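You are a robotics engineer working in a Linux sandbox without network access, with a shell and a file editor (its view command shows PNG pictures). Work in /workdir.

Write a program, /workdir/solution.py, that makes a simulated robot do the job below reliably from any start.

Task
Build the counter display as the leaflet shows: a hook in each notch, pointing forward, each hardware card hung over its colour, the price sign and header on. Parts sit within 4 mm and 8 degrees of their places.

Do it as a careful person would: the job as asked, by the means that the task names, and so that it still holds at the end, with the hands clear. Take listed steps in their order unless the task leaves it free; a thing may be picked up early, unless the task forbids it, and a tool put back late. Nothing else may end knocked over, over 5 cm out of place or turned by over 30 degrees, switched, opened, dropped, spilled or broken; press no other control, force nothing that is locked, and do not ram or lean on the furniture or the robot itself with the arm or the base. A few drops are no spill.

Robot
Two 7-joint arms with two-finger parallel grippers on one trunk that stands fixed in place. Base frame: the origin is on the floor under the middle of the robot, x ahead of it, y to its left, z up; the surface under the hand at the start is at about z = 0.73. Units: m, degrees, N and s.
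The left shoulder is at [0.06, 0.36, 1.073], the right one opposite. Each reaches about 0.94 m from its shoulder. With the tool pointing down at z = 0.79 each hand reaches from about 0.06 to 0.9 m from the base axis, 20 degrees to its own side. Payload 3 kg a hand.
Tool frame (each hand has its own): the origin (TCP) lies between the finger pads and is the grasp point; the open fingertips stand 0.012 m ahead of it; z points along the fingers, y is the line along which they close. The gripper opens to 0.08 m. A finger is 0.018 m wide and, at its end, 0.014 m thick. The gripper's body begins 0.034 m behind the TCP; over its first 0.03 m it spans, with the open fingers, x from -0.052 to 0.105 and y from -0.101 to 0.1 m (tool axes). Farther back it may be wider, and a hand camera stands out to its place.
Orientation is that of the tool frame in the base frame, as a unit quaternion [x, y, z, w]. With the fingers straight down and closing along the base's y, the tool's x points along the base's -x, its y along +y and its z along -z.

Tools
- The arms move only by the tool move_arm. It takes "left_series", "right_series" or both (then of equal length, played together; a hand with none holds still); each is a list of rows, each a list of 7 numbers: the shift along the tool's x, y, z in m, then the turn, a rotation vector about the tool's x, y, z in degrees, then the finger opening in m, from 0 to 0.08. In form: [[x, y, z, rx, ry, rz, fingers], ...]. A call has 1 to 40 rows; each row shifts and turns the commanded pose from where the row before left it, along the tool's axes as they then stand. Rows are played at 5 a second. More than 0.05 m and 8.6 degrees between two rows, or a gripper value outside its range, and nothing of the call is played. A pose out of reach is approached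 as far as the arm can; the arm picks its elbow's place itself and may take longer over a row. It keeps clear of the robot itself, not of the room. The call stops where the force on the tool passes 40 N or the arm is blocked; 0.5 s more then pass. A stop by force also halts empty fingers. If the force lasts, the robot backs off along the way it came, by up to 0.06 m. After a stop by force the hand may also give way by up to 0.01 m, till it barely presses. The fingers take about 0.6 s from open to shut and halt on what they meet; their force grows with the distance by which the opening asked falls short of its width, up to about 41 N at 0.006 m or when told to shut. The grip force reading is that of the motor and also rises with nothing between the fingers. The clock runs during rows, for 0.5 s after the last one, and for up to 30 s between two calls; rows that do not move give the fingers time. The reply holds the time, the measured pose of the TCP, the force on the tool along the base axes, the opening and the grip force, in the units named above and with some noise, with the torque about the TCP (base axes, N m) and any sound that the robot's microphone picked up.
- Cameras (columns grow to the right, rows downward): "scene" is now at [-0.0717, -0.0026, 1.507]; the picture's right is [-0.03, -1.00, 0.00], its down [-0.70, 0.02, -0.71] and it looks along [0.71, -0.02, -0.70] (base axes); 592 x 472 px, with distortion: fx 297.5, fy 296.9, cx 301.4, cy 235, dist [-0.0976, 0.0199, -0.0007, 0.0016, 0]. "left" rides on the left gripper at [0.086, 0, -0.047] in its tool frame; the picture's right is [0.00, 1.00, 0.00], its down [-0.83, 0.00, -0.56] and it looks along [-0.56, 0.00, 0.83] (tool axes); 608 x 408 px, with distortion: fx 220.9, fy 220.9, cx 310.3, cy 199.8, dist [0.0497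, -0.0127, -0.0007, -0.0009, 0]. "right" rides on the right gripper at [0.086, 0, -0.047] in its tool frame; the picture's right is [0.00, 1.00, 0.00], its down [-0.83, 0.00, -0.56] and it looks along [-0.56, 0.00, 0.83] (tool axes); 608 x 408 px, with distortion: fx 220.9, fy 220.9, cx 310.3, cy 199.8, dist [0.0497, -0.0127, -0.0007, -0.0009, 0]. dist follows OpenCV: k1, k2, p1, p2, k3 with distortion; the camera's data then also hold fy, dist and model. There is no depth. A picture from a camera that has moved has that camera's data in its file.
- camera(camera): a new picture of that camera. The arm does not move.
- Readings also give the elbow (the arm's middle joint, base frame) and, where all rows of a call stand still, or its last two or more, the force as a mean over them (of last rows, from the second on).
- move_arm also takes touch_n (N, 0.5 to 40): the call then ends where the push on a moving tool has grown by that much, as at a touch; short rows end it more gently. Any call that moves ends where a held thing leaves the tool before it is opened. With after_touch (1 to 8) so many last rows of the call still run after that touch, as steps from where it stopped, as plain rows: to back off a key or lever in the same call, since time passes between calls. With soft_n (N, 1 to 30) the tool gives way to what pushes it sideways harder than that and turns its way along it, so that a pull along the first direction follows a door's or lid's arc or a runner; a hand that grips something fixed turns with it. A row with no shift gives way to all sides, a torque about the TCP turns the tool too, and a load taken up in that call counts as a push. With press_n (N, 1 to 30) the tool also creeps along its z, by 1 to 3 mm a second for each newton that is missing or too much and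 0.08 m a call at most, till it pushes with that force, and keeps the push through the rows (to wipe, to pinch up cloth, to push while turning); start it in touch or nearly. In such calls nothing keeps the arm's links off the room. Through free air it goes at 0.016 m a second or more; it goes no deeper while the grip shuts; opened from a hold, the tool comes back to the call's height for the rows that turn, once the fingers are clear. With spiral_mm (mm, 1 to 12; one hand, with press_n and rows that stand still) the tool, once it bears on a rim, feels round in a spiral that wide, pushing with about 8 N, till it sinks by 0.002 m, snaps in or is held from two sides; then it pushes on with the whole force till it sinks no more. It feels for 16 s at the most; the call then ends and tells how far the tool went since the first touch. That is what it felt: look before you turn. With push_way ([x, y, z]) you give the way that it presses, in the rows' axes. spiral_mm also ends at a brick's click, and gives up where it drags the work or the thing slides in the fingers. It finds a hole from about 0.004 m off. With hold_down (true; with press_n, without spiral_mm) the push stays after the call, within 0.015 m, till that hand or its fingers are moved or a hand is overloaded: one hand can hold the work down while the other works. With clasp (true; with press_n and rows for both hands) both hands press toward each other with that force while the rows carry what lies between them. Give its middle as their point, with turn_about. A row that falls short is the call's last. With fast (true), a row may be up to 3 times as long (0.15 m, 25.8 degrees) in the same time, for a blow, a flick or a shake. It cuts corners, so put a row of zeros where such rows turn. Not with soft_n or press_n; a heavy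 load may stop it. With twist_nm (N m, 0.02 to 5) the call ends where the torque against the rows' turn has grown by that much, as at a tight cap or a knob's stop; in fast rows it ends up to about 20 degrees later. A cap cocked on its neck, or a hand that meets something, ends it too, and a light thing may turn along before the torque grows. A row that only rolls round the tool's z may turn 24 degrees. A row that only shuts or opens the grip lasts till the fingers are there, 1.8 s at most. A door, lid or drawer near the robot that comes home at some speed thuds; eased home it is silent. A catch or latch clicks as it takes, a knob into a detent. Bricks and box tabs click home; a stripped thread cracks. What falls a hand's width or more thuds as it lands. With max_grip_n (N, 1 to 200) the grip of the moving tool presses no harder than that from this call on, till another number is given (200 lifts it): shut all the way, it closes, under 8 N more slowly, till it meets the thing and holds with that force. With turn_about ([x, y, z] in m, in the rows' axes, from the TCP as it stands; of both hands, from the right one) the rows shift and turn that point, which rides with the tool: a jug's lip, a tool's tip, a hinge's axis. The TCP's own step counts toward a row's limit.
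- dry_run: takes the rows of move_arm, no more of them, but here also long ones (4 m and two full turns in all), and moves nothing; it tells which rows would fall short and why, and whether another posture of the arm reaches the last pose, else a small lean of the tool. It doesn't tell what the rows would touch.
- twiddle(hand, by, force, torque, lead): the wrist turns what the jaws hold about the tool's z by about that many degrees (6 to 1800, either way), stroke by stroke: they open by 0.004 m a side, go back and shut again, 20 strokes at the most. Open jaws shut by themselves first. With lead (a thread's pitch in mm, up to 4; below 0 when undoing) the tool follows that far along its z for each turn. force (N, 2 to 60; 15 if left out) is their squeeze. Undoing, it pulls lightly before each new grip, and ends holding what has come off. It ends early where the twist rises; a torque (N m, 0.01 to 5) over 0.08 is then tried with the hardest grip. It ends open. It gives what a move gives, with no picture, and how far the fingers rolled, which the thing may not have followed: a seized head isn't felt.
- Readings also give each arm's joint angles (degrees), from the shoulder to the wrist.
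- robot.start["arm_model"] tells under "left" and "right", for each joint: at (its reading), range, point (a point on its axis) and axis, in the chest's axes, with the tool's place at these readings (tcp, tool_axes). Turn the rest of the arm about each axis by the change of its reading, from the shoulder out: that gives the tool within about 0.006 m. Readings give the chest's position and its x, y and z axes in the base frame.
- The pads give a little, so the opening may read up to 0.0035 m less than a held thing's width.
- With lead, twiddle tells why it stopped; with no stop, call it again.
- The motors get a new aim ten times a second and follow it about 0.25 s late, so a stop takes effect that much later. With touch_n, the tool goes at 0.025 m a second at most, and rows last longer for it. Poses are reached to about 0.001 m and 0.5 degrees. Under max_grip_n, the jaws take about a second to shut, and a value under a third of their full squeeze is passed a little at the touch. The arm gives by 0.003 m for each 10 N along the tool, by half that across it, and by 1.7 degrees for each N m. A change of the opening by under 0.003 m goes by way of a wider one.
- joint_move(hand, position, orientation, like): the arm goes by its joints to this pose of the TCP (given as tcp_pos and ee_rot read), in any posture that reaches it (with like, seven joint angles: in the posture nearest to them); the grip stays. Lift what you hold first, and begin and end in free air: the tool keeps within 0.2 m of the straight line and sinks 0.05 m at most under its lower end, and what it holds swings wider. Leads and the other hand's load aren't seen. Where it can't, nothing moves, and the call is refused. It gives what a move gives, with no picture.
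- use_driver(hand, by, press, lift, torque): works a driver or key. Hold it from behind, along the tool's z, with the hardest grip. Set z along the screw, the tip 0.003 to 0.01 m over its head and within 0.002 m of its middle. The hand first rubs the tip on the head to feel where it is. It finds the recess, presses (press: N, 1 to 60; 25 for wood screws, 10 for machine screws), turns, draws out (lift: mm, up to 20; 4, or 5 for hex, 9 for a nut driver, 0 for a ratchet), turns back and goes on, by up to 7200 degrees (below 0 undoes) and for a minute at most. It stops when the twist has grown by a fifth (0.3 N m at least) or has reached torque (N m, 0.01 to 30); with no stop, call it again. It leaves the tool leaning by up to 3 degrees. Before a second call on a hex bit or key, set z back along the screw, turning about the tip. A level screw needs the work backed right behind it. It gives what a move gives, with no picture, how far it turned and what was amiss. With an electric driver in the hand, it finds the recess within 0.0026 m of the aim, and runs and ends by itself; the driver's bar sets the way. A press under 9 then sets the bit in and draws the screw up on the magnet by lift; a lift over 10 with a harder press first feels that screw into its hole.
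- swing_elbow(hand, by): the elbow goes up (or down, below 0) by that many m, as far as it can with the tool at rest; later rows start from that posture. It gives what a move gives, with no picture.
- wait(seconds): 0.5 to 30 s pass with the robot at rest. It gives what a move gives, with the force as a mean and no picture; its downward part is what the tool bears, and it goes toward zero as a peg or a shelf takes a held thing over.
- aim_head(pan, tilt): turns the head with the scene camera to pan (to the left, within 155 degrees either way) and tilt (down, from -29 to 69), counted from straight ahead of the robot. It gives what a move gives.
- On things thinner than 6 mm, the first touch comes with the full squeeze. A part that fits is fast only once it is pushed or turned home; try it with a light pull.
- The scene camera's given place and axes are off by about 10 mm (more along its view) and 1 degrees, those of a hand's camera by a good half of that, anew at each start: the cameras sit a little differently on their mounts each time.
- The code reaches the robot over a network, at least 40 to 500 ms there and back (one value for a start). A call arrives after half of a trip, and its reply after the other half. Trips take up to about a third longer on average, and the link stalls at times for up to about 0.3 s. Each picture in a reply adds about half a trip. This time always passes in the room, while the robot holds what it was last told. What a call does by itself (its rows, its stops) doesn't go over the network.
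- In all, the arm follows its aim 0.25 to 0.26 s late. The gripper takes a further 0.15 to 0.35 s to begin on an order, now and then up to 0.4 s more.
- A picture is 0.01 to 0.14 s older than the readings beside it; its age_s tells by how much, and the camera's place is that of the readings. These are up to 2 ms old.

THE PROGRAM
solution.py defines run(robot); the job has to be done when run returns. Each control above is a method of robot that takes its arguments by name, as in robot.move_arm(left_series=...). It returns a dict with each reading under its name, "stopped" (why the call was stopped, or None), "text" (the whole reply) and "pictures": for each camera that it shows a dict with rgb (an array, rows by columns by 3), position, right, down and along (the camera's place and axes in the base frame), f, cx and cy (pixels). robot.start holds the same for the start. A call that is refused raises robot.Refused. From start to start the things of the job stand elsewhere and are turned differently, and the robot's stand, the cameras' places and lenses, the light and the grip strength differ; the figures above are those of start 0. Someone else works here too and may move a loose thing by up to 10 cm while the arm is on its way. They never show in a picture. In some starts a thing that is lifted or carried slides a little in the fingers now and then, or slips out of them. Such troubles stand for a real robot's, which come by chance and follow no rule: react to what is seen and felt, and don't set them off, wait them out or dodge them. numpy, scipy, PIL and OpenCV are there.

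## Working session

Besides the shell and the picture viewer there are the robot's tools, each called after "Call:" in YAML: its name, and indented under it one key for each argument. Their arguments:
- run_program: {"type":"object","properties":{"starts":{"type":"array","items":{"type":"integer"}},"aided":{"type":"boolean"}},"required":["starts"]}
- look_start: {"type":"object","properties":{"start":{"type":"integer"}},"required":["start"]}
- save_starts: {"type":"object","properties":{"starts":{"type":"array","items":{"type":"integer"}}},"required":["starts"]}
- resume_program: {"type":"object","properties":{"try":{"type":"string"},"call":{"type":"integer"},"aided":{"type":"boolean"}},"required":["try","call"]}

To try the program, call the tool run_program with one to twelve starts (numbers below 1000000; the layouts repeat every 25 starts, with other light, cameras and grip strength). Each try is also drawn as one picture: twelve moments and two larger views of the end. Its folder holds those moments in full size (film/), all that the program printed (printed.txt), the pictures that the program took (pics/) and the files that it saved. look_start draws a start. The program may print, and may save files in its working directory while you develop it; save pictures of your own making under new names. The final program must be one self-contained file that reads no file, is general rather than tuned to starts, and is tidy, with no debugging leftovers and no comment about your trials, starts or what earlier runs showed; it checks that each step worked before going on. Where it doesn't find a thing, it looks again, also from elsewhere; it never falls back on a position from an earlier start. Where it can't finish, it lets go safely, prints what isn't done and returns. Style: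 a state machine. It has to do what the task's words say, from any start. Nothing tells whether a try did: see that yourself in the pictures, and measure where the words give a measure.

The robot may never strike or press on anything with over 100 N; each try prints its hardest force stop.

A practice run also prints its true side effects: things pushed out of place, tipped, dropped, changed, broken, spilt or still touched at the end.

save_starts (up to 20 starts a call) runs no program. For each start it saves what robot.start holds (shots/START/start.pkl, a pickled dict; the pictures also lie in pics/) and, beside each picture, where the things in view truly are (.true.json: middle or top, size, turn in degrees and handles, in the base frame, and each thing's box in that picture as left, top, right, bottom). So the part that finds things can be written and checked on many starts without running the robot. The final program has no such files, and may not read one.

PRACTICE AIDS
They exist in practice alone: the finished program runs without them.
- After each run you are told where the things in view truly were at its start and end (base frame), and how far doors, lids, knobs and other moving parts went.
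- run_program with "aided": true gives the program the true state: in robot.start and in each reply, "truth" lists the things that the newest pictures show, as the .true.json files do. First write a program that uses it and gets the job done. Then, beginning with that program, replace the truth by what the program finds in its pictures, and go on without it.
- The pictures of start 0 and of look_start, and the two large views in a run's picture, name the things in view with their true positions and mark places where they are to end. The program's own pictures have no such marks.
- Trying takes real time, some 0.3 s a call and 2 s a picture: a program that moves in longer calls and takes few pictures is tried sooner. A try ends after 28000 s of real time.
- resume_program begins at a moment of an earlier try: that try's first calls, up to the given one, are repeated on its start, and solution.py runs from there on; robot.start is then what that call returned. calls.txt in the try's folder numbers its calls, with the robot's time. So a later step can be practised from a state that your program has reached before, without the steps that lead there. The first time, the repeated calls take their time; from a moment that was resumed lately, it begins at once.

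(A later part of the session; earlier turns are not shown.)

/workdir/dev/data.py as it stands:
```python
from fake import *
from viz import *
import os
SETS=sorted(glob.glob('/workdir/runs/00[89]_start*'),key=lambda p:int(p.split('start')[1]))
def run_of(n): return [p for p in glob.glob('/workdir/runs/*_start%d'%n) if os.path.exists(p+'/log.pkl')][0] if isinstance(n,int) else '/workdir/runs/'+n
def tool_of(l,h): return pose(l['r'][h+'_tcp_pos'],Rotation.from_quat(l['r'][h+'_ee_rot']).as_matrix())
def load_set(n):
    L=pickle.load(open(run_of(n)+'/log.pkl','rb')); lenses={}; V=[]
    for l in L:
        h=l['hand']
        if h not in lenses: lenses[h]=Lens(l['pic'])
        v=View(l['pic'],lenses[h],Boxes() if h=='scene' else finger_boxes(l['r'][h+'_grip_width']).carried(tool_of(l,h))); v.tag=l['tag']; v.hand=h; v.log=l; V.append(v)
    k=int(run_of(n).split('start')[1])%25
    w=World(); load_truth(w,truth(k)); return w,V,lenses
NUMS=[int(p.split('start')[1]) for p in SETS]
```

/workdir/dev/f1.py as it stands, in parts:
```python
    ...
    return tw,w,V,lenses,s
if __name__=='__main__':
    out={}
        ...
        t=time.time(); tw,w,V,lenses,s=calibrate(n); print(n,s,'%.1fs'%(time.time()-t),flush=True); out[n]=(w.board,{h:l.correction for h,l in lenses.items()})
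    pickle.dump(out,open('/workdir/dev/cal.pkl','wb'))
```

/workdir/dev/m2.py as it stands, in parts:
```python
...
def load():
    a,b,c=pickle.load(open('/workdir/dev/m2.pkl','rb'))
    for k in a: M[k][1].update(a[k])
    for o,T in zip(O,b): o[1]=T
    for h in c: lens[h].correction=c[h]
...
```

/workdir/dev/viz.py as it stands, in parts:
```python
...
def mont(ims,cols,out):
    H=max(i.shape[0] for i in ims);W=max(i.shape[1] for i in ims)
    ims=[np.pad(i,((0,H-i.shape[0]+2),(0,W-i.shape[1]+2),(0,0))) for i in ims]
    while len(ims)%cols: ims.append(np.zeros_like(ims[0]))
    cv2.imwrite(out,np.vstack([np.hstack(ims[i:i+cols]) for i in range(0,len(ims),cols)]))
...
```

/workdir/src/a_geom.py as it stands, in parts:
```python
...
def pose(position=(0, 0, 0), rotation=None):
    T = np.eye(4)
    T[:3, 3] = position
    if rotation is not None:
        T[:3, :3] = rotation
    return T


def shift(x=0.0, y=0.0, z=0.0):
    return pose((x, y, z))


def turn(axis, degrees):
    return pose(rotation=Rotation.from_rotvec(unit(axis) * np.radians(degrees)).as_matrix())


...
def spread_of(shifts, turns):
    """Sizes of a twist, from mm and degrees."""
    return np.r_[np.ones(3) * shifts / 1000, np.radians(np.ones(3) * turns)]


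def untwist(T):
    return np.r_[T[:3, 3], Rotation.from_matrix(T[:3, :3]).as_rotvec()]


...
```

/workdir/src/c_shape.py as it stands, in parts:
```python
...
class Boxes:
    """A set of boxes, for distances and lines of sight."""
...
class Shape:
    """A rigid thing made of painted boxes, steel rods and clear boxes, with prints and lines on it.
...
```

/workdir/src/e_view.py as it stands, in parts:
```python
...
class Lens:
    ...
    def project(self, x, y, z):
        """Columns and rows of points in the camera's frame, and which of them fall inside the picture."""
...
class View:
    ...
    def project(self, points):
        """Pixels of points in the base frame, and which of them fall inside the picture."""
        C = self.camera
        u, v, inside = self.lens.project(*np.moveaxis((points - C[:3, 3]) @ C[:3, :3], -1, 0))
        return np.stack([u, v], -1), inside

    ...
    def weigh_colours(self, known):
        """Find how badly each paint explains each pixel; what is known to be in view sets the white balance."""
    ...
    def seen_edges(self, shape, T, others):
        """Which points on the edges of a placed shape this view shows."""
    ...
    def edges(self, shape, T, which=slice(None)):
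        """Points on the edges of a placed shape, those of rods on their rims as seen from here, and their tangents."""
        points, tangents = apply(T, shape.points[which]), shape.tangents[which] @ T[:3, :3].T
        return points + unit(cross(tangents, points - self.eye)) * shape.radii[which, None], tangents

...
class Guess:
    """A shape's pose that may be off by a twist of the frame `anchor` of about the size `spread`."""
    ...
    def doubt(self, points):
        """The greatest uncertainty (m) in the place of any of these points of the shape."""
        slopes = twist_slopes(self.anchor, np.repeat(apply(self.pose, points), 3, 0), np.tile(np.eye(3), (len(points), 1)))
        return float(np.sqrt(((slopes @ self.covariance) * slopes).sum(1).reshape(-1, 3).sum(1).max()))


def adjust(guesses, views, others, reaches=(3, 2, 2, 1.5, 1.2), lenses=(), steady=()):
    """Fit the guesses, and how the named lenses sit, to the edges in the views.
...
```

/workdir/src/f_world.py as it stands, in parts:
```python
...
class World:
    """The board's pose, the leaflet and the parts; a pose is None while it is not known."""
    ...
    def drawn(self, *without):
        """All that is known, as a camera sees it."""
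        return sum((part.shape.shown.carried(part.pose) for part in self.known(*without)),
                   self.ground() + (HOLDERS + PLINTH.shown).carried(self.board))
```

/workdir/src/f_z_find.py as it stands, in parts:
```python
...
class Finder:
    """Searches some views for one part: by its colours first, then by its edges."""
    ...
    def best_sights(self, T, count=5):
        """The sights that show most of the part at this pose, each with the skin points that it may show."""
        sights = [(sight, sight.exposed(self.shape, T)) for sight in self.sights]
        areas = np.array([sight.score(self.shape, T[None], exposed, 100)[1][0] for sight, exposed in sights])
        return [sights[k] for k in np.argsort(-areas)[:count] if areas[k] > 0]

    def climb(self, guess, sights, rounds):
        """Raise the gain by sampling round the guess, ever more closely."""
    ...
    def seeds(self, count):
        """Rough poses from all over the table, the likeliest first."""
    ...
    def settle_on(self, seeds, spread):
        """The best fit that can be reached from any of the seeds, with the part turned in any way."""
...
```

View /workdir/v/a.png

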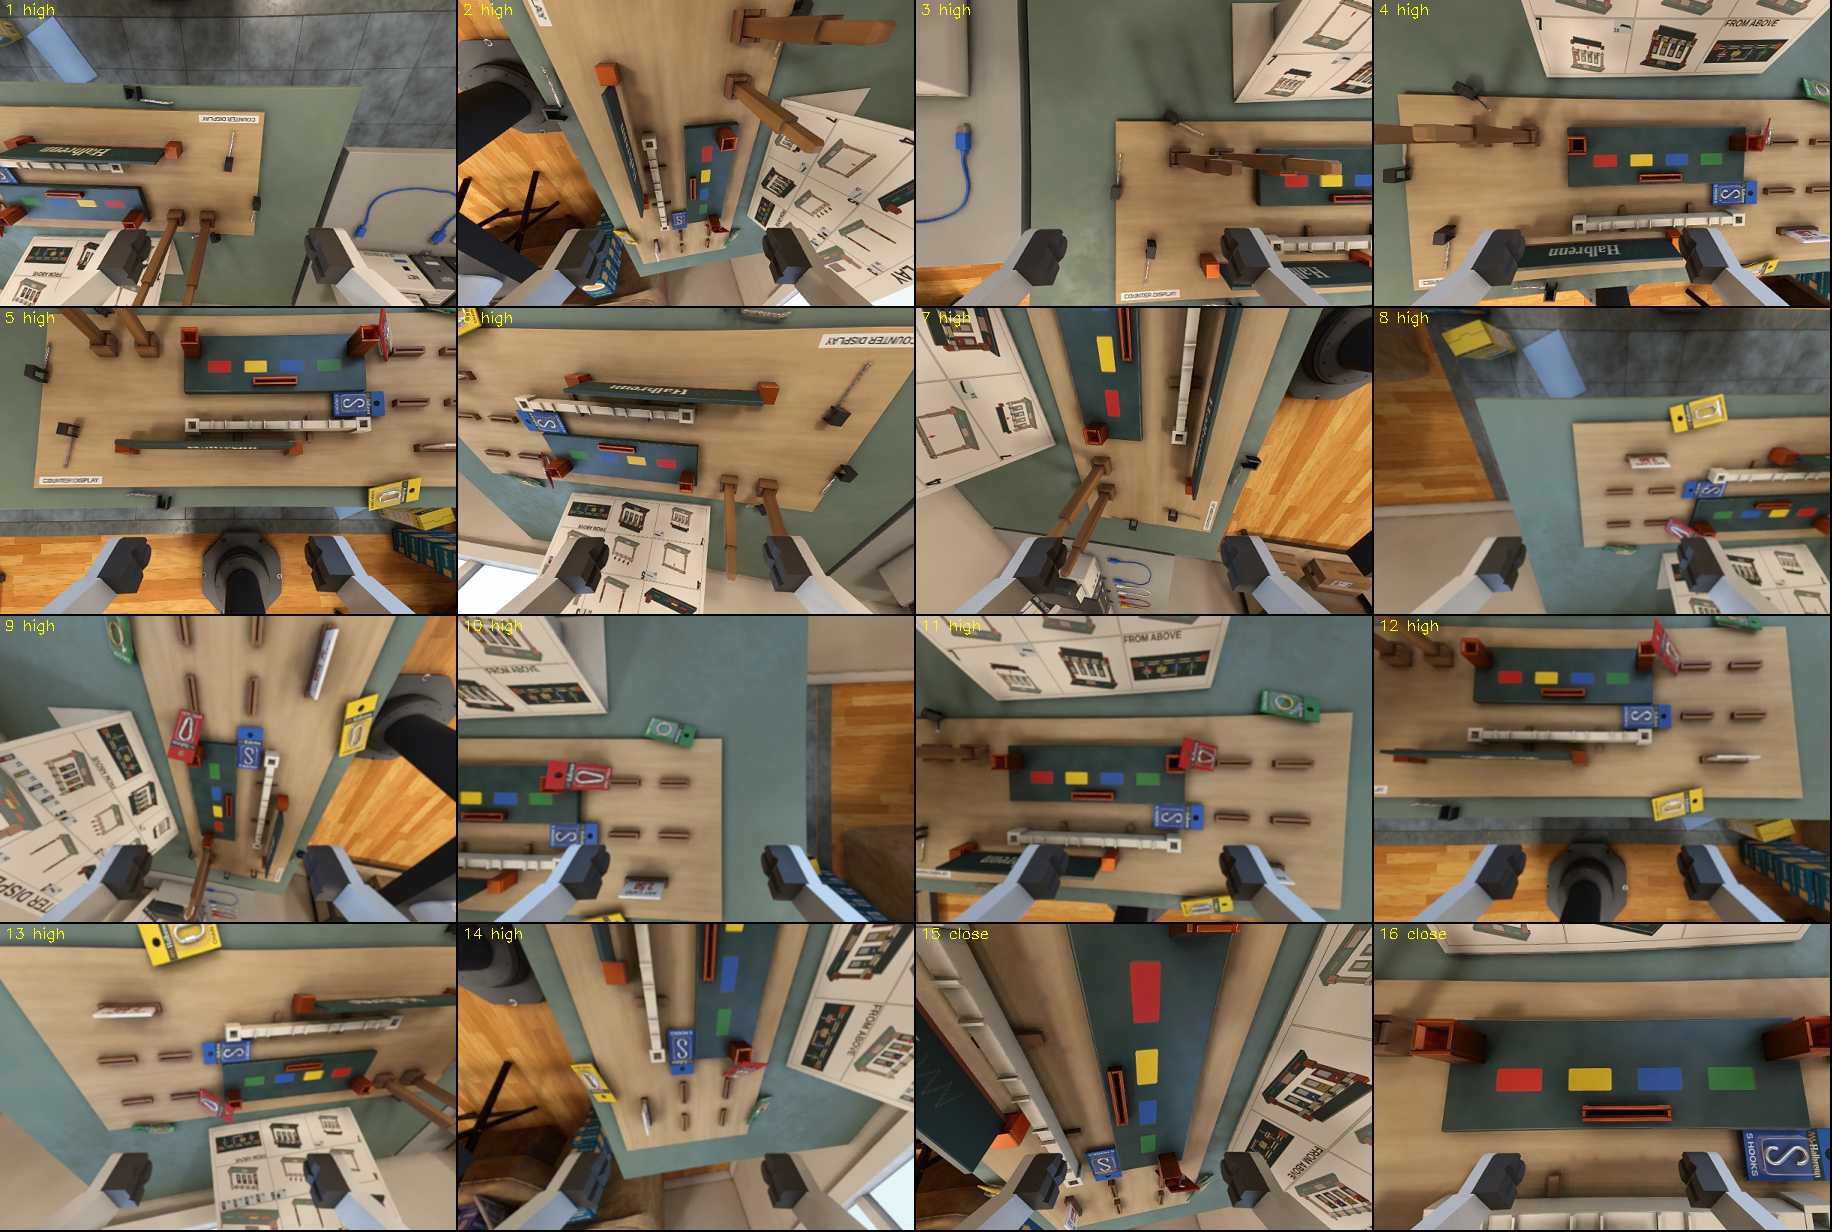

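```bash
cd /workdir && export OMP_NUM_THREADS=1 && cat > dev/f2.py <<'EOF'
from data import *
U=np.array([1000]*3+[57.3]*3)
CAL=pickle.load(open('/workdir/dev/cal.pkl','rb'))
def ready(n,high=True):
    tw,V,lenses=load_set(n); w=World(); w.board,cs=CAL[n]
    for h,c in cs.items(): lenses[h].correction=c
    V=[v for v in V[1:] if v.tag=='high' or not high]
    for v in V: v.weigh_colours(w.drawn())
    return tw,w,V
def overlay2(view,items,scale=2,crop=None,col=(255,0,255)):
    im=cv2.resize(view.rgb[...,::-1],None,fx=scale,fy=scale,interpolation=cv2.INTER_CUBIC); im=(255*(im/255.)**0.75).astype(np.uint8); allp=[]
    for sh,T in items:
        k=view.seen_edges(sh,T,Boxes())
        if not len(k): continue
        uv=(view.project(view.edges(sh,T,k)[0])[0]+0.5)*scale-0.5; allp.append(uv)
        for u,v in uv: cv2.circle(im,(int(round(u*16)),int(round(v*16))),14,col,-1,cv2.LINE_AA,4)
    if crop:
        c=allp[0].mean(0) if allp else np.array(im.shape[1::-1])/2
        im=cv2.getRectSubPix(im,crop,(round(c[0])-0.5,round(c[1])-0.5))
    return im
if __name__=='__main__':
  ims=[]
  for n in NUMS:
    tw,w,V=ready(n); t=time.time()
    F=Finder(w,w.leaflet,V); T=w.board@shift(0.23,0.04,-0.01)@turn(Y,15)
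    s=F.best_sights(T,6); T=F.climb(Guess(LEAFLET,T,spread_of((25,50,0.1),(0.1,4,8)),T),s,8)
    g=Guess(LEAFLET,T,spread_of((5,5,3),(0.1,2,2)),T); adjust([g],[x.view for x,_ in s],F.others,(6,4,3,2,1.5))
    print(n,(untwist(inv(w.board)@T)*U).round(1),(untwist(inv(w.board)@g.pose)*U).round(1),'%.2f'%(g.edge_support/g.edge_length),'%.1fs'%(time.time()-t),flush=True)
    if len(ims)<9: ims+=[overlay2(V[k],[(LEAFLET,g.pose)],1) for k in (1,3,8)]
  mont(ims,3,'/workdir/v/a.png')
EOF
python dev/f2.py
```

```text
25 [228.8  51.4  -9.6   0.9  19.8   7. ] [229.7  53.3  -7.    0.2  25.9  10.1] 0.39 0.1s
26 [219.9  71.7  -7.3   0.5  24.4   3.7] [215.5  68.5  -4.5   0.3  26.8   4.5] 0.45 0.1s
27 [227.8 -75.5  -9.4   0.   17.4   0.3] [230.6 -80.7  -7.6  -0.2  20.1   2.7] 0.29 0.1s
28 [240.2  35.5 -12.8   0.2  13.2   1.8] [240.   33.6  -8.5  -0.   16.5   1.4] 0.51 0.1s
29 [213.8 -18.7  -5.7  -0.7  24.8  -4.5] [210.6 -19.8  -3.4   0.4  29.8  -2.5] 0.80 0.1s
30 [215.3   5.3  -6.1   0.   22.9   1.3] [214.7  -2.2  -3.8  -0.5  29.    2. ] 0.72 0.1s
31 [209.5  64.   -4.5   0.3  22.2   1.6] [203.1  62.3  -4.5  -0.4  28.5   0.9] 0.65 0.1s
33 [245.4  80.2 -14.    0.   14.3   0.4] [242.7  80.6  -7.5  -0.1  21.8  -0.8] 0.39 0.1s
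35 [222.1 -33.6  -7.9  -0.5  19.9  -4.2] [217.4 -37.5  -8.4  -0.3  24.8  -3. ] 0.50 0.1s
36 [237.9  14.3 -12.    0.1  15.2   1.3] [236.1  10.6  -7.3  -0.3  21.7   0.8] 0.56 0.1s
38 [222.    9.9  -7.8  -0.2  21.4  -1.8] [221.5   5.7  -4.6  -0.   28.6  -1.6] 0.69 0.1s
41 [243.2  30.7 -13.5  -0.4  15.8  -2.9] [241.1  31.6  -7.   -0.   23.2  -3.3] 0.50 0.1s
44 [221.7  57.   -7.7   0.6  20.3   4.3] [220.7  60.7  -3.8  -0.9  28.3   6.5] 0.60 0.1s
46 [223.3  74.4  -8.   -0.3  23.6  -2.2] [220.1  73.  -10.7   0.1  25.4  -1.6] 0.35 0.1s
48 [246.2  72.5 -14.3  -0.9  21.8  -6.8] [244.9  73.2  -6.1  -0.1  26.8  -7.1] 0.46 0.1s
```

View /workdir/v/a.png

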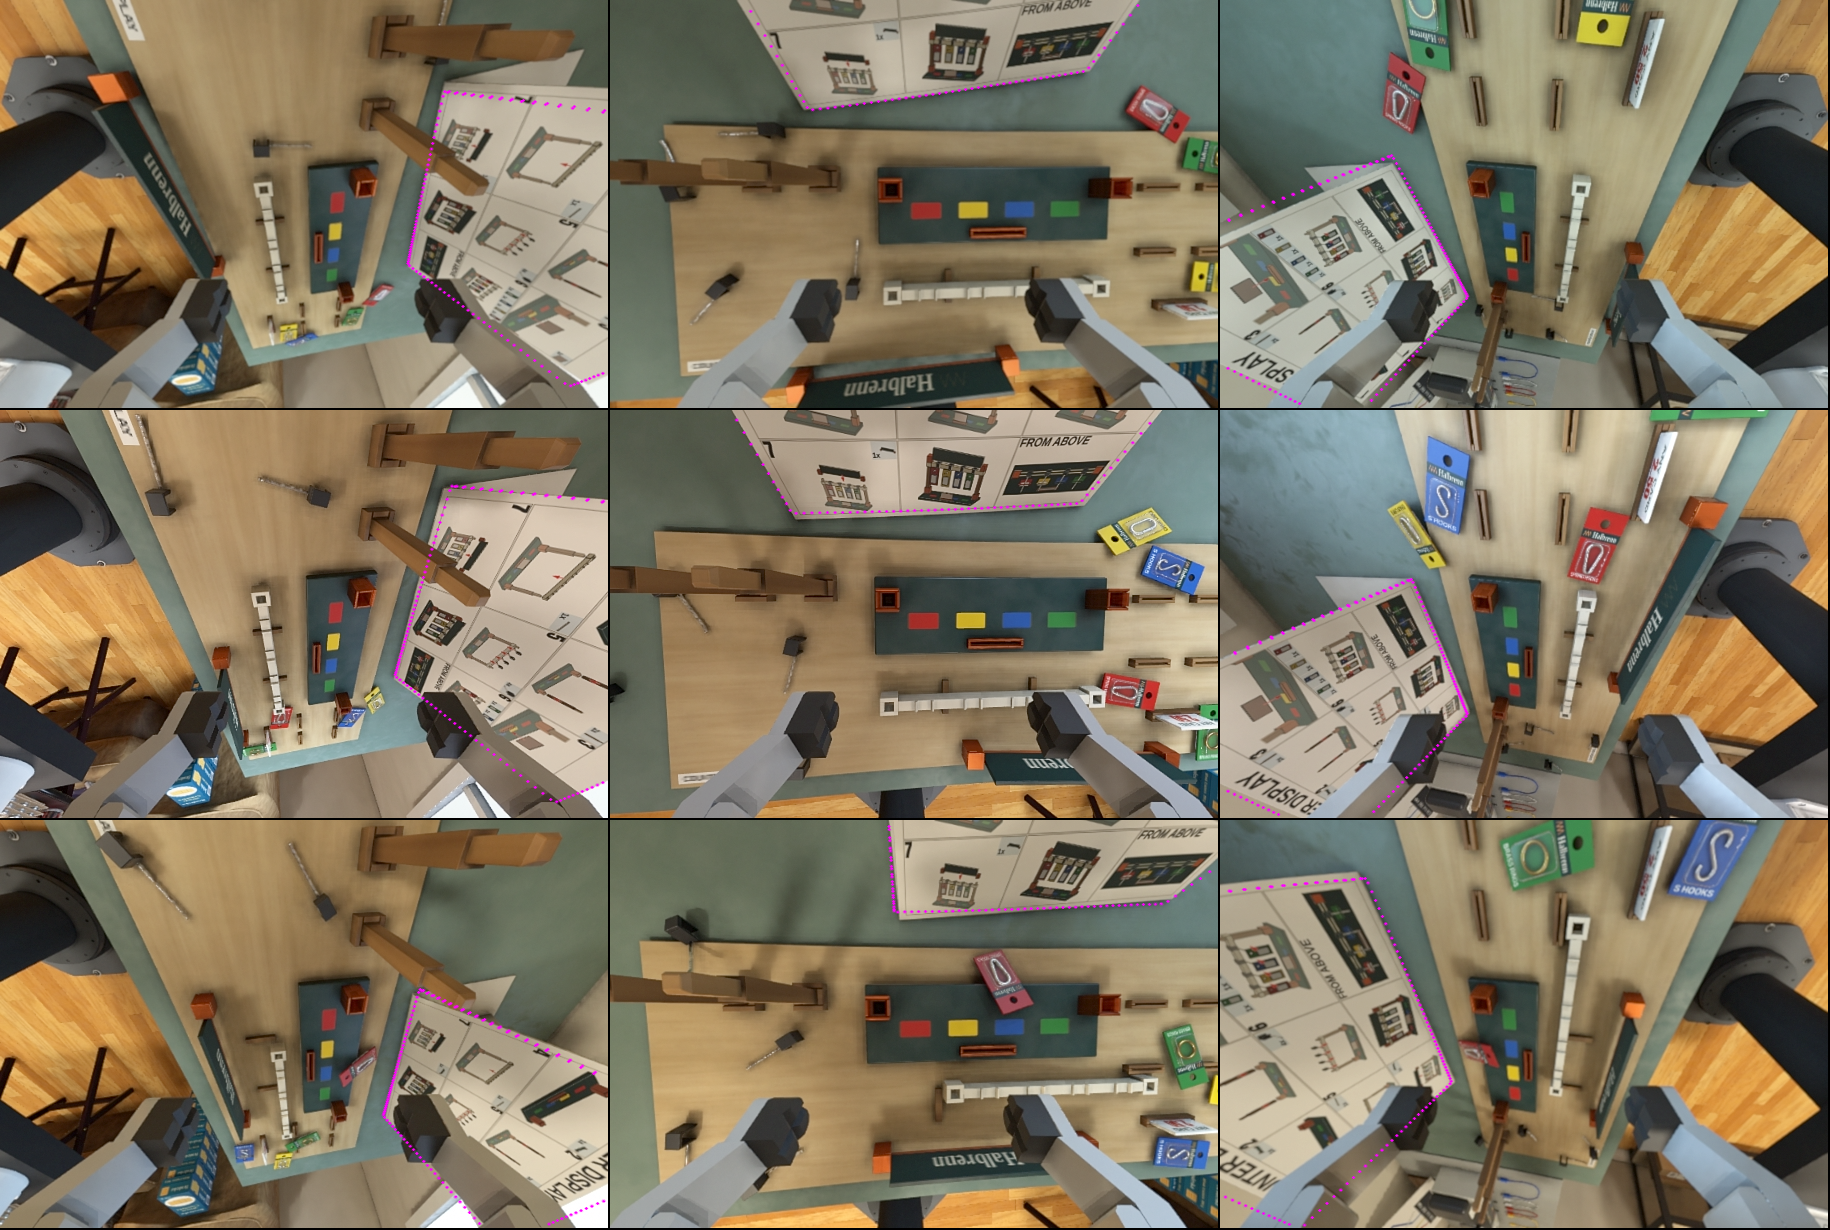

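```bash
cd /workdir && export OMP_NUM_THREADS=1 && cat > dev/f3.py <<'EOF'
from f2 import *
S=[ready(n) for n in NUMS[:8]]
for hw in (195,200,205,210):
  for lean in (22,26,30,34):
    sh=Shape({Paint.WHITE:[box((0,2),hw,(0,297))]},spacing=0.01); tot=[];ls=[]
    for tw,w,V in S:
        if not hasattr(w,'F'): w.F=Finder(w,w.leaflet,V)
        F=w.F; F.shape=sh; T=w.board@shift(0.22,0.04,-0.01)@turn(Y,lean); A=w.board@shift(0.22,0.04,-0.01)
        s=F.best_sights(T,8); T=F.climb(Guess(sh,T,spread_of((25,50,0.1),(0.1,0.1,8)),A),s,8); A=T@turn(Y,-lean)
        g=Guess(sh,T,spread_of((8,8,1),(0.1,1,2)),A); adjust([g],[x.view for x,_ in s],F.others,(10,8,6,4,3,2,1.5,1.5))
        tot.append(g.edge_support/g.edge_length); ls.append((untwist(inv(w.board)@g.pose)*U)[[2,4]])
    print(hw,lean,np.round(tot,2),np.mean(ls,0),flush=True)
EOF
python dev/f3.py
```

```text
195 22 [0.55 0.49 0.63 0.63 0.56 0.6  0.44 0.61] [-5.246 27.272]
195 26 [0.56 0.57 0.62 0.64 0.68 0.67 0.27 0.6 ] [-4.97  28.339]
195 30 [0.4  0.44 0.48 0.61 0.68 0.21 0.29 0.55] [-8.393 30.19 ]
195 34 [0.33 0.37 0.32 0.41 0.58 0.16 0.3  0.5 ] [-9.622 33.679]
200 22 [0.59 0.64 0.5  0.71 0.69 0.57 0.51 0.66] [-3.378 27.939]
200 26 [0.55 0.65 0.42 0.69 0.73 0.69 0.55 0.64] [-3.755 28.651]
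200 30 [0.6  0.62 0.54 0.65 0.65 0.24 0.36 0.65] [-5.962 30.143]
200 34 [0.53 0.56 0.2  0.61 0.64 0.22 0.4  0.61] [-7.81  33.909]
205 22 [0.72 0.75 0.28 0.77 0.78 0.76 0.56 0.73] [-2.099 28.523]
205 26 [0.65 0.75 0.75 0.77 0.78 0.77 0.65 0.73] [-2.299 29.376]
205 30 [0.74 0.72 0.43 0.73 0.77 0.72 0.38 0.72] [-3.656 30.356]
205 34 [0.64 0.6  0.6  0.65 0.67 0.63 0.51 0.61] [-5.111 33.555]
210 22 [0.84 0.82 0.83 0.84 0.85 0.86 0.43 0.79] [-4.748 28.847]
210 26 [0.82 0.82 0.85 0.81 0.84 0.87 0.76 0.66] [-4.138 29.443]
210 30 [0.83 0.82 0.81 0.86 0.82 0.85 0.78 0.81] [-4.005 30.178]
210 34 [0.69 0.66 0.63 0.63 0.61 0.47 0.64 0.66] [-4.882 33.942]
```

```bash
cd /workdir && export OMP_NUM_THREADS=1 && cat > dev/f4.py <<'EOF'
from f2 import *
def find_leaflet(w,V):
    F=Finder(w,w.leaflet,V); A=w.board@shift(0.22,0.04,-0.004); T=A@turn(Y,30)
    s=F.best_sights(T,8); T=F.climb(Guess(LEAFLET,T,spread_of((25,70,0.1),(0.1,0.1,8)),A),s,8)
    g=Guess(LEAFLET,T,spread_of((8,8,1),(0.1,1,2)),T@turn(Y,-30)); adjust([g],[x.view for x,_ in s],F.others,(10,8,6,4,3,2,1.5,1.5)); w.leaflet.pose=g.pose; return g
def err(tw,p):
    c=[q for q in tw.parts if q.name==p.name and q.pose is not None]
    if not c: return 'no truth',999
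    q=min(c,key=lambda q:np.linalg.norm(q.middle-p.middle))
    d=(p.middle-q.middle)*1000; a=min(gap(q.pose@t,p.pose)[1] for t in p.kind.twins)
    return '%s %.0fdeg'%(d.round(1),a),np.linalg.norm(d)+a/3
if __name__=='__main__':
  for n in ([int(a) for a in sys.argv[1:]] or NUMS):
    tw,w,V=ready(n); t0=time.time(); g=find_leaflet(w,V); print(n,'leaflet %.2f'%(g.edge_support/g.edge_length)); ims=[]
    for p in w.parts:
        t=time.time(); F=Finder(w,p,V); seeds=F.seeds(4); t1=time.time(); g=F.settle_on(seeds,spread_of(5,12))
        if g is None: print('  ',p.name,'none',len(seeds)); continue
        p.pose=g.pose; e,bad=err(tw,p)
        print('   %-12s gain/area %.2f area %5.0f edge %.2f doubt %.2f up %s %s %.1f+%.1fs'%(p.name,g.gain/g.area,g.area,g.edge_support/max(g.edge_length,1),1000*g.doubt(p.shape.corners),p.pose[2,:3].round(2),e,t1-t,time.time()-t1),'<<<' if bad>4 else '',flush=True)
        for s,_ in F.best_sights(p.pose,2): ims.append(overlay2(s.view,[(p.shape,p.pose)],3 if p.kind in(HOOK,CARD,PRICE) else 1,(260,260)))
    mont(ims,7,'/workdir/v/f%d.png'%n)
EOF
python dev/f4.py 25 26 27 30
```

```text
25 leaflet 0.39
   crossbar     gain/area 3.13 area 17686 edge 0.70 doubt 0.53 up [-0.02  0.02 -1.  ] [-0.1 -5.7 -1.7] 179deg 0.6+0.6s <<<
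   header       gain/area 1.77 area 29102 edge 0.55 doubt 0.46 up [-0.01  0.04  1.  ] [-0.1 -1.   1.1] 2deg 0.6+0.2s 
   post         gain/area 3.74 area 11754 edge 0.34 doubt 0.62 up [ 0.01 -0.03  1.  ] [-0.2 -1.4  0.3] 8deg 0.6+0.2s <<<
   post         gain/area 3.22 area 11643 edge 0.53 doubt 0.52 up [-0. -0.  1.] [ 0.8 -1.1  1.4] 0deg 0.6+0.2s 
   price sign   gain/area 1.48 area  9096 edge 0.19 doubt 0.85 up [-0.15 -0.3  -0.94] [331.5  31.3 171.1] 161deg 0.6+0.1s <<<
   red card     gain/area 3.44 area  8528 edge 0.70 doubt 0.60 up [1.   0.05 0.03] [ 0.1 -1.3  2.2] 3deg 0.6+0.1s 
   yellow card  gain/area 3.08 area 10725 edge 0.82 doubt 0.56 up [ 1.  0. -0.] [ 0.4 -0.7  1.4] 0deg 0.6+0.1s 
   blue card    gain/area 3.93 area  9662 edge 0.71 doubt 0.57 up [ 1.   -0.08  0.03] [ 0.5 -1.   1.8] 5deg 0.7+0.1s 
   green card   gain/area 3.67 area  9096 edge 0.69 doubt 0.62 up [ 1.   -0.01 -0.  ] [ 0.3 -0.8  2. ] 1deg 0.6+0.1s 
   hook         gain/area 3.06 area  1900 edge 0.56 doubt 0.89 up [ 0.01 -0.05  1.  ] [ 0.7 -0.7 -0.5] 3deg 0.6+0.6s 
   hook         gain/area 3.06 area  1722 edge 0.57 doubt 0.93 up [0.04 0.02 1.  ] [ 0.9 -0.7 -0.8] 3deg 0.5+0.6s 
   hook         gain/area 2.74 area  2256 edge 0.43 doubt 1.54 up [0.07 0.04 1.  ] [ 0.7  0.5 -2.1] 5deg 0.5+0.6s 
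   hook         gain/area 1.86 area  2468 edge 0.38 doubt 1.11 up [ 0.91 -0.36  0.21] [ 286.5 -278.2   20.9] 95deg 0.5+0.6s <<<
26 leaflet 0.40
   crossbar     gain/area 2.42 area 18568 edge 0.46 doubt 0.47 up [-0.05  0.    1.  ] [  0.1 -21.4   0.3] 3deg 0.5+0.6s <<<
   header       gain/area 2.10 area 29068 edge 0.58 doubt 0.50 up [-0.01  0.    1.  ] [-0.5 -5.3  2.7] 0deg 0.5+0.2s <<<
   post         gain/area 3.78 area 12422 edge 0.62 doubt 0.52 up [-0.  0.  1.] [ 0.3 -0.6  2.1] 0deg 0.5+0.2s 
   post         gain/area 3.40 area 11909 edge 0.47 doubt 0.56 up [0.01 0.   1.  ] [0.5 0.5 2.4] 2deg 0.5+0.2s 
   price sign   gain/area 1.61 area  9559 edge 0.17 doubt 1.12 up [ 0.32 -0.33  0.89] [317.7  20.1 188.5] 72deg 0.5+0.1s <<<
   red card     gain/area 3.17 area  9764 edge 0.78 doubt 0.59 up [ 1.    0.01 -0.01] [-0.8 -1.2  1.1] 1deg 0.5+0.1s 
   yellow card  gain/area 2.71 area  6879 edge 0.79 doubt 0.58 up [-0.94  0.35 -0.  ] [-0.5 -1.5  0.9] 20deg 0.5+0.1s <<<
   blue card    gain/area 4.29 area 10676 edge 0.75 doubt 0.55 up [ 1.    0.01 -0.  ] [-0.4 -1.5  0.5] 1deg 0.5+0.1s 
   green card   gain/area 3.28 area 11866 edge 0.72 doubt 0.56 up [ 1.   -0.01 -0.01] [-1.1 -1.   1.4] 1deg 0.5+0.1s 
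   hook         gain/area 1.85 area  3100 edge 0.27 doubt 0.77 up [-0.93  0.12  0.35] [ 248.3 -321.8   49.4] 142deg 0.5+0.6s <<<
   hook         gain/area 2.72 area  2342 edge 0.55 doubt 0.74 up [0.   0.01 1.  ] [ 0.4 -1.1  0.2] 0deg 0.5+0.6s 
   hook         gain/area 2.98 area  2974 edge 0.67 doubt 0.71 up [0.01 0.   1.  ] [ 0.7 -0.   0.3] 1deg 0.5+0.6s 
   hook         gain/area 2.07 area  3267 edge 0.27 doubt 0.73 up [-0.97  0.13 -0.18] [ 249.9 -361.6   62.9] 132deg 0.9+0.7s <<<
27 leaflet 0.78
   crossbar     gain/area 3.71 area 15594 edge 0.73 doubt 0.46 up [-0.    0.04  1.  ] [ 0.6 -0.3  0.8] 2deg 0.8+0.6s 
   header       gain/area 3.18 area 21243 edge 0.54 doubt 0.61 up [ 0.01 -0.    1.  ] [0.2 1.5 0.5] 1deg 0.9+0.2s 
   post         gain/area 3.39 area 12673 edge 0.60 doubt 0.54 up [-0.  0.  1.] [0.5 0.  1.3] 0deg 0.9+0.2s 
   post         gain/area 3.32 area 12124 edge 0.58 doubt 0.51 up [-0. -0.  1.] [ 0.6 -0.2  1. ] 0deg 0.8+0.2s 
   price sign   gain/area 1.99 area  8266 edge 0.13 doubt 1.20 up [ 0.75 -0.19 -0.63] [304.  572.  192.9] 137deg 0.8+0.1s <<<
   red card     gain/area 3.05 area  9414 edge 0.61 doubt 0.56 up [0.92 0.12 0.37] [ 0.4 -1.2  1.1] 23deg 0.6+0.1s <<<
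   yellow card  gain/area 3.40 area 11273 edge 0.78 doubt 0.56 up [ 1. -0. -0.] [ 0.3 -0.7  1.1] 0deg 0.5+0.1s 
   blue card    gain/area 4.08 area 15091 edge 0.70 doubt 0.55 up [ 1.   -0.01 -0.02] [ 0.2 -1.   1. ] 1deg 0.6+0.1s 
   green card   gain/area 3.57 area 12586 edge 0.58 doubt 0.57 up [1.   0.   0.09] [ 0.1 -0.7  2.2] 5deg 0.6+0.1s <<<
   hook         gain/area 3.02 area  2278 edge 0.61 doubt 0.68 up [0.01 0.01 1.  ] [ 0.5 -0.5  0.5] 1deg 0.6+0.6s 
   hook         gain/area 2.72 area  3497 edge 0.47 doubt 0.81 up [-0.12 -0.04  0.99] [-0.9 -0.5  4.3] 7deg 0.6+0.6s <<<
   hook         gain/area 1.92 area  2898 edge 0.27 doubt 1.01 up [-0.02 -0.17  0.99] [ 229.  -497.2   34. ] 28deg 0.6+0.6s <<<
   hook         gain/area 1.73 area  3092 edge 0.06 doubt 1.64 up [-0.74  0.67 -0.02] [ -86.5 -315.9   47.5] 97deg 0.6+0.5s <<<
30 leaflet 0.81
   crossbar     gain/area 3.06 area 19538 edge 0.67 doubt 0.42 up [-0. -0.  1.] [-0.4 -1.1  1.1] 0deg 0.6+0.6s 
   header       gain/area 3.71 area 24956 edge 0.68 doubt 0.48 up [0.01 0.   1.  ] [-0.3  0.1  1.1] 0deg 0.6+0.2s 
   post         gain/area 3.47 area 13561 edge 0.57 doubt 0.55 up [-0.  0.  1.] [ 0.4 -0.1  3.8] 0deg 0.6+0.2s 
   post         gain/area 3.15 area 13015 edge 0.65 doubt 0.48 up [-0. -0.  1.] [ 0.3 -0.1  2.1] 0deg 0.6+0.2s 
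   price sign   gain/area 2.23 area  7077 edge 0.16 doubt 1.11 up [ 0.67 -0.35 -0.65] [309.5 -11.5 174.3] 131deg 0.6+0.1s <<<
   red card     gain/area 3.09 area  8834 edge 0.61 doubt 0.56 up [0.74 0.02 0.68] [-0.6  0.5  1.4] 137deg 0.6+0.1s <<<
   yellow card  gain/area 3.48 area 11956 edge 0.75 doubt 0.51 up [ 0.92 -0.38 -0.  ] [-0.5 -0.2  1.4] 23deg 0.5+0.1s <<<
   blue card    gain/area 4.14 area  9586 edge 0.61 doubt 0.67 up [ 1.   -0.01 -0.01] [-0.5 -1.1  0.4] 1deg 0.5+0.1s 
   green card   gain/area 0.89 area  4539 edge 0.17 doubt 2.39 up [ 0.96 -0.29  0.05] [-20.1  -3.8  -7.9] 22deg 0.5+0.1s <<<
   hook         gain/area 1.93 area  9646 edge 0.17 doubt 1.50 up [0.98 0.21 0.02] [  25.1 -170.   230.8] 126deg 0.5+0.2s <<<
   hook         gain/area 2.04 area  8535 edge 0.08 doubt 1.98 up [ 0.57 -0.32  0.76] [  -7.  -318.7  238.5] 110deg 0.5+0.2s <<<
   hook         gain/area 3.23 area  2124 edge 0.55 doubt 0.76 up [-0.48 -0.01  0.88] [0.2 0.6 1.5] 29deg 0.5+0.6s <<<
   hook         gain/area 2.75 area  2585 edge 0.67 doubt 0.67 up [0.01 0.01 1.  ] [0.3 0.6 1.4] 1deg 0.6+0.6s 
```

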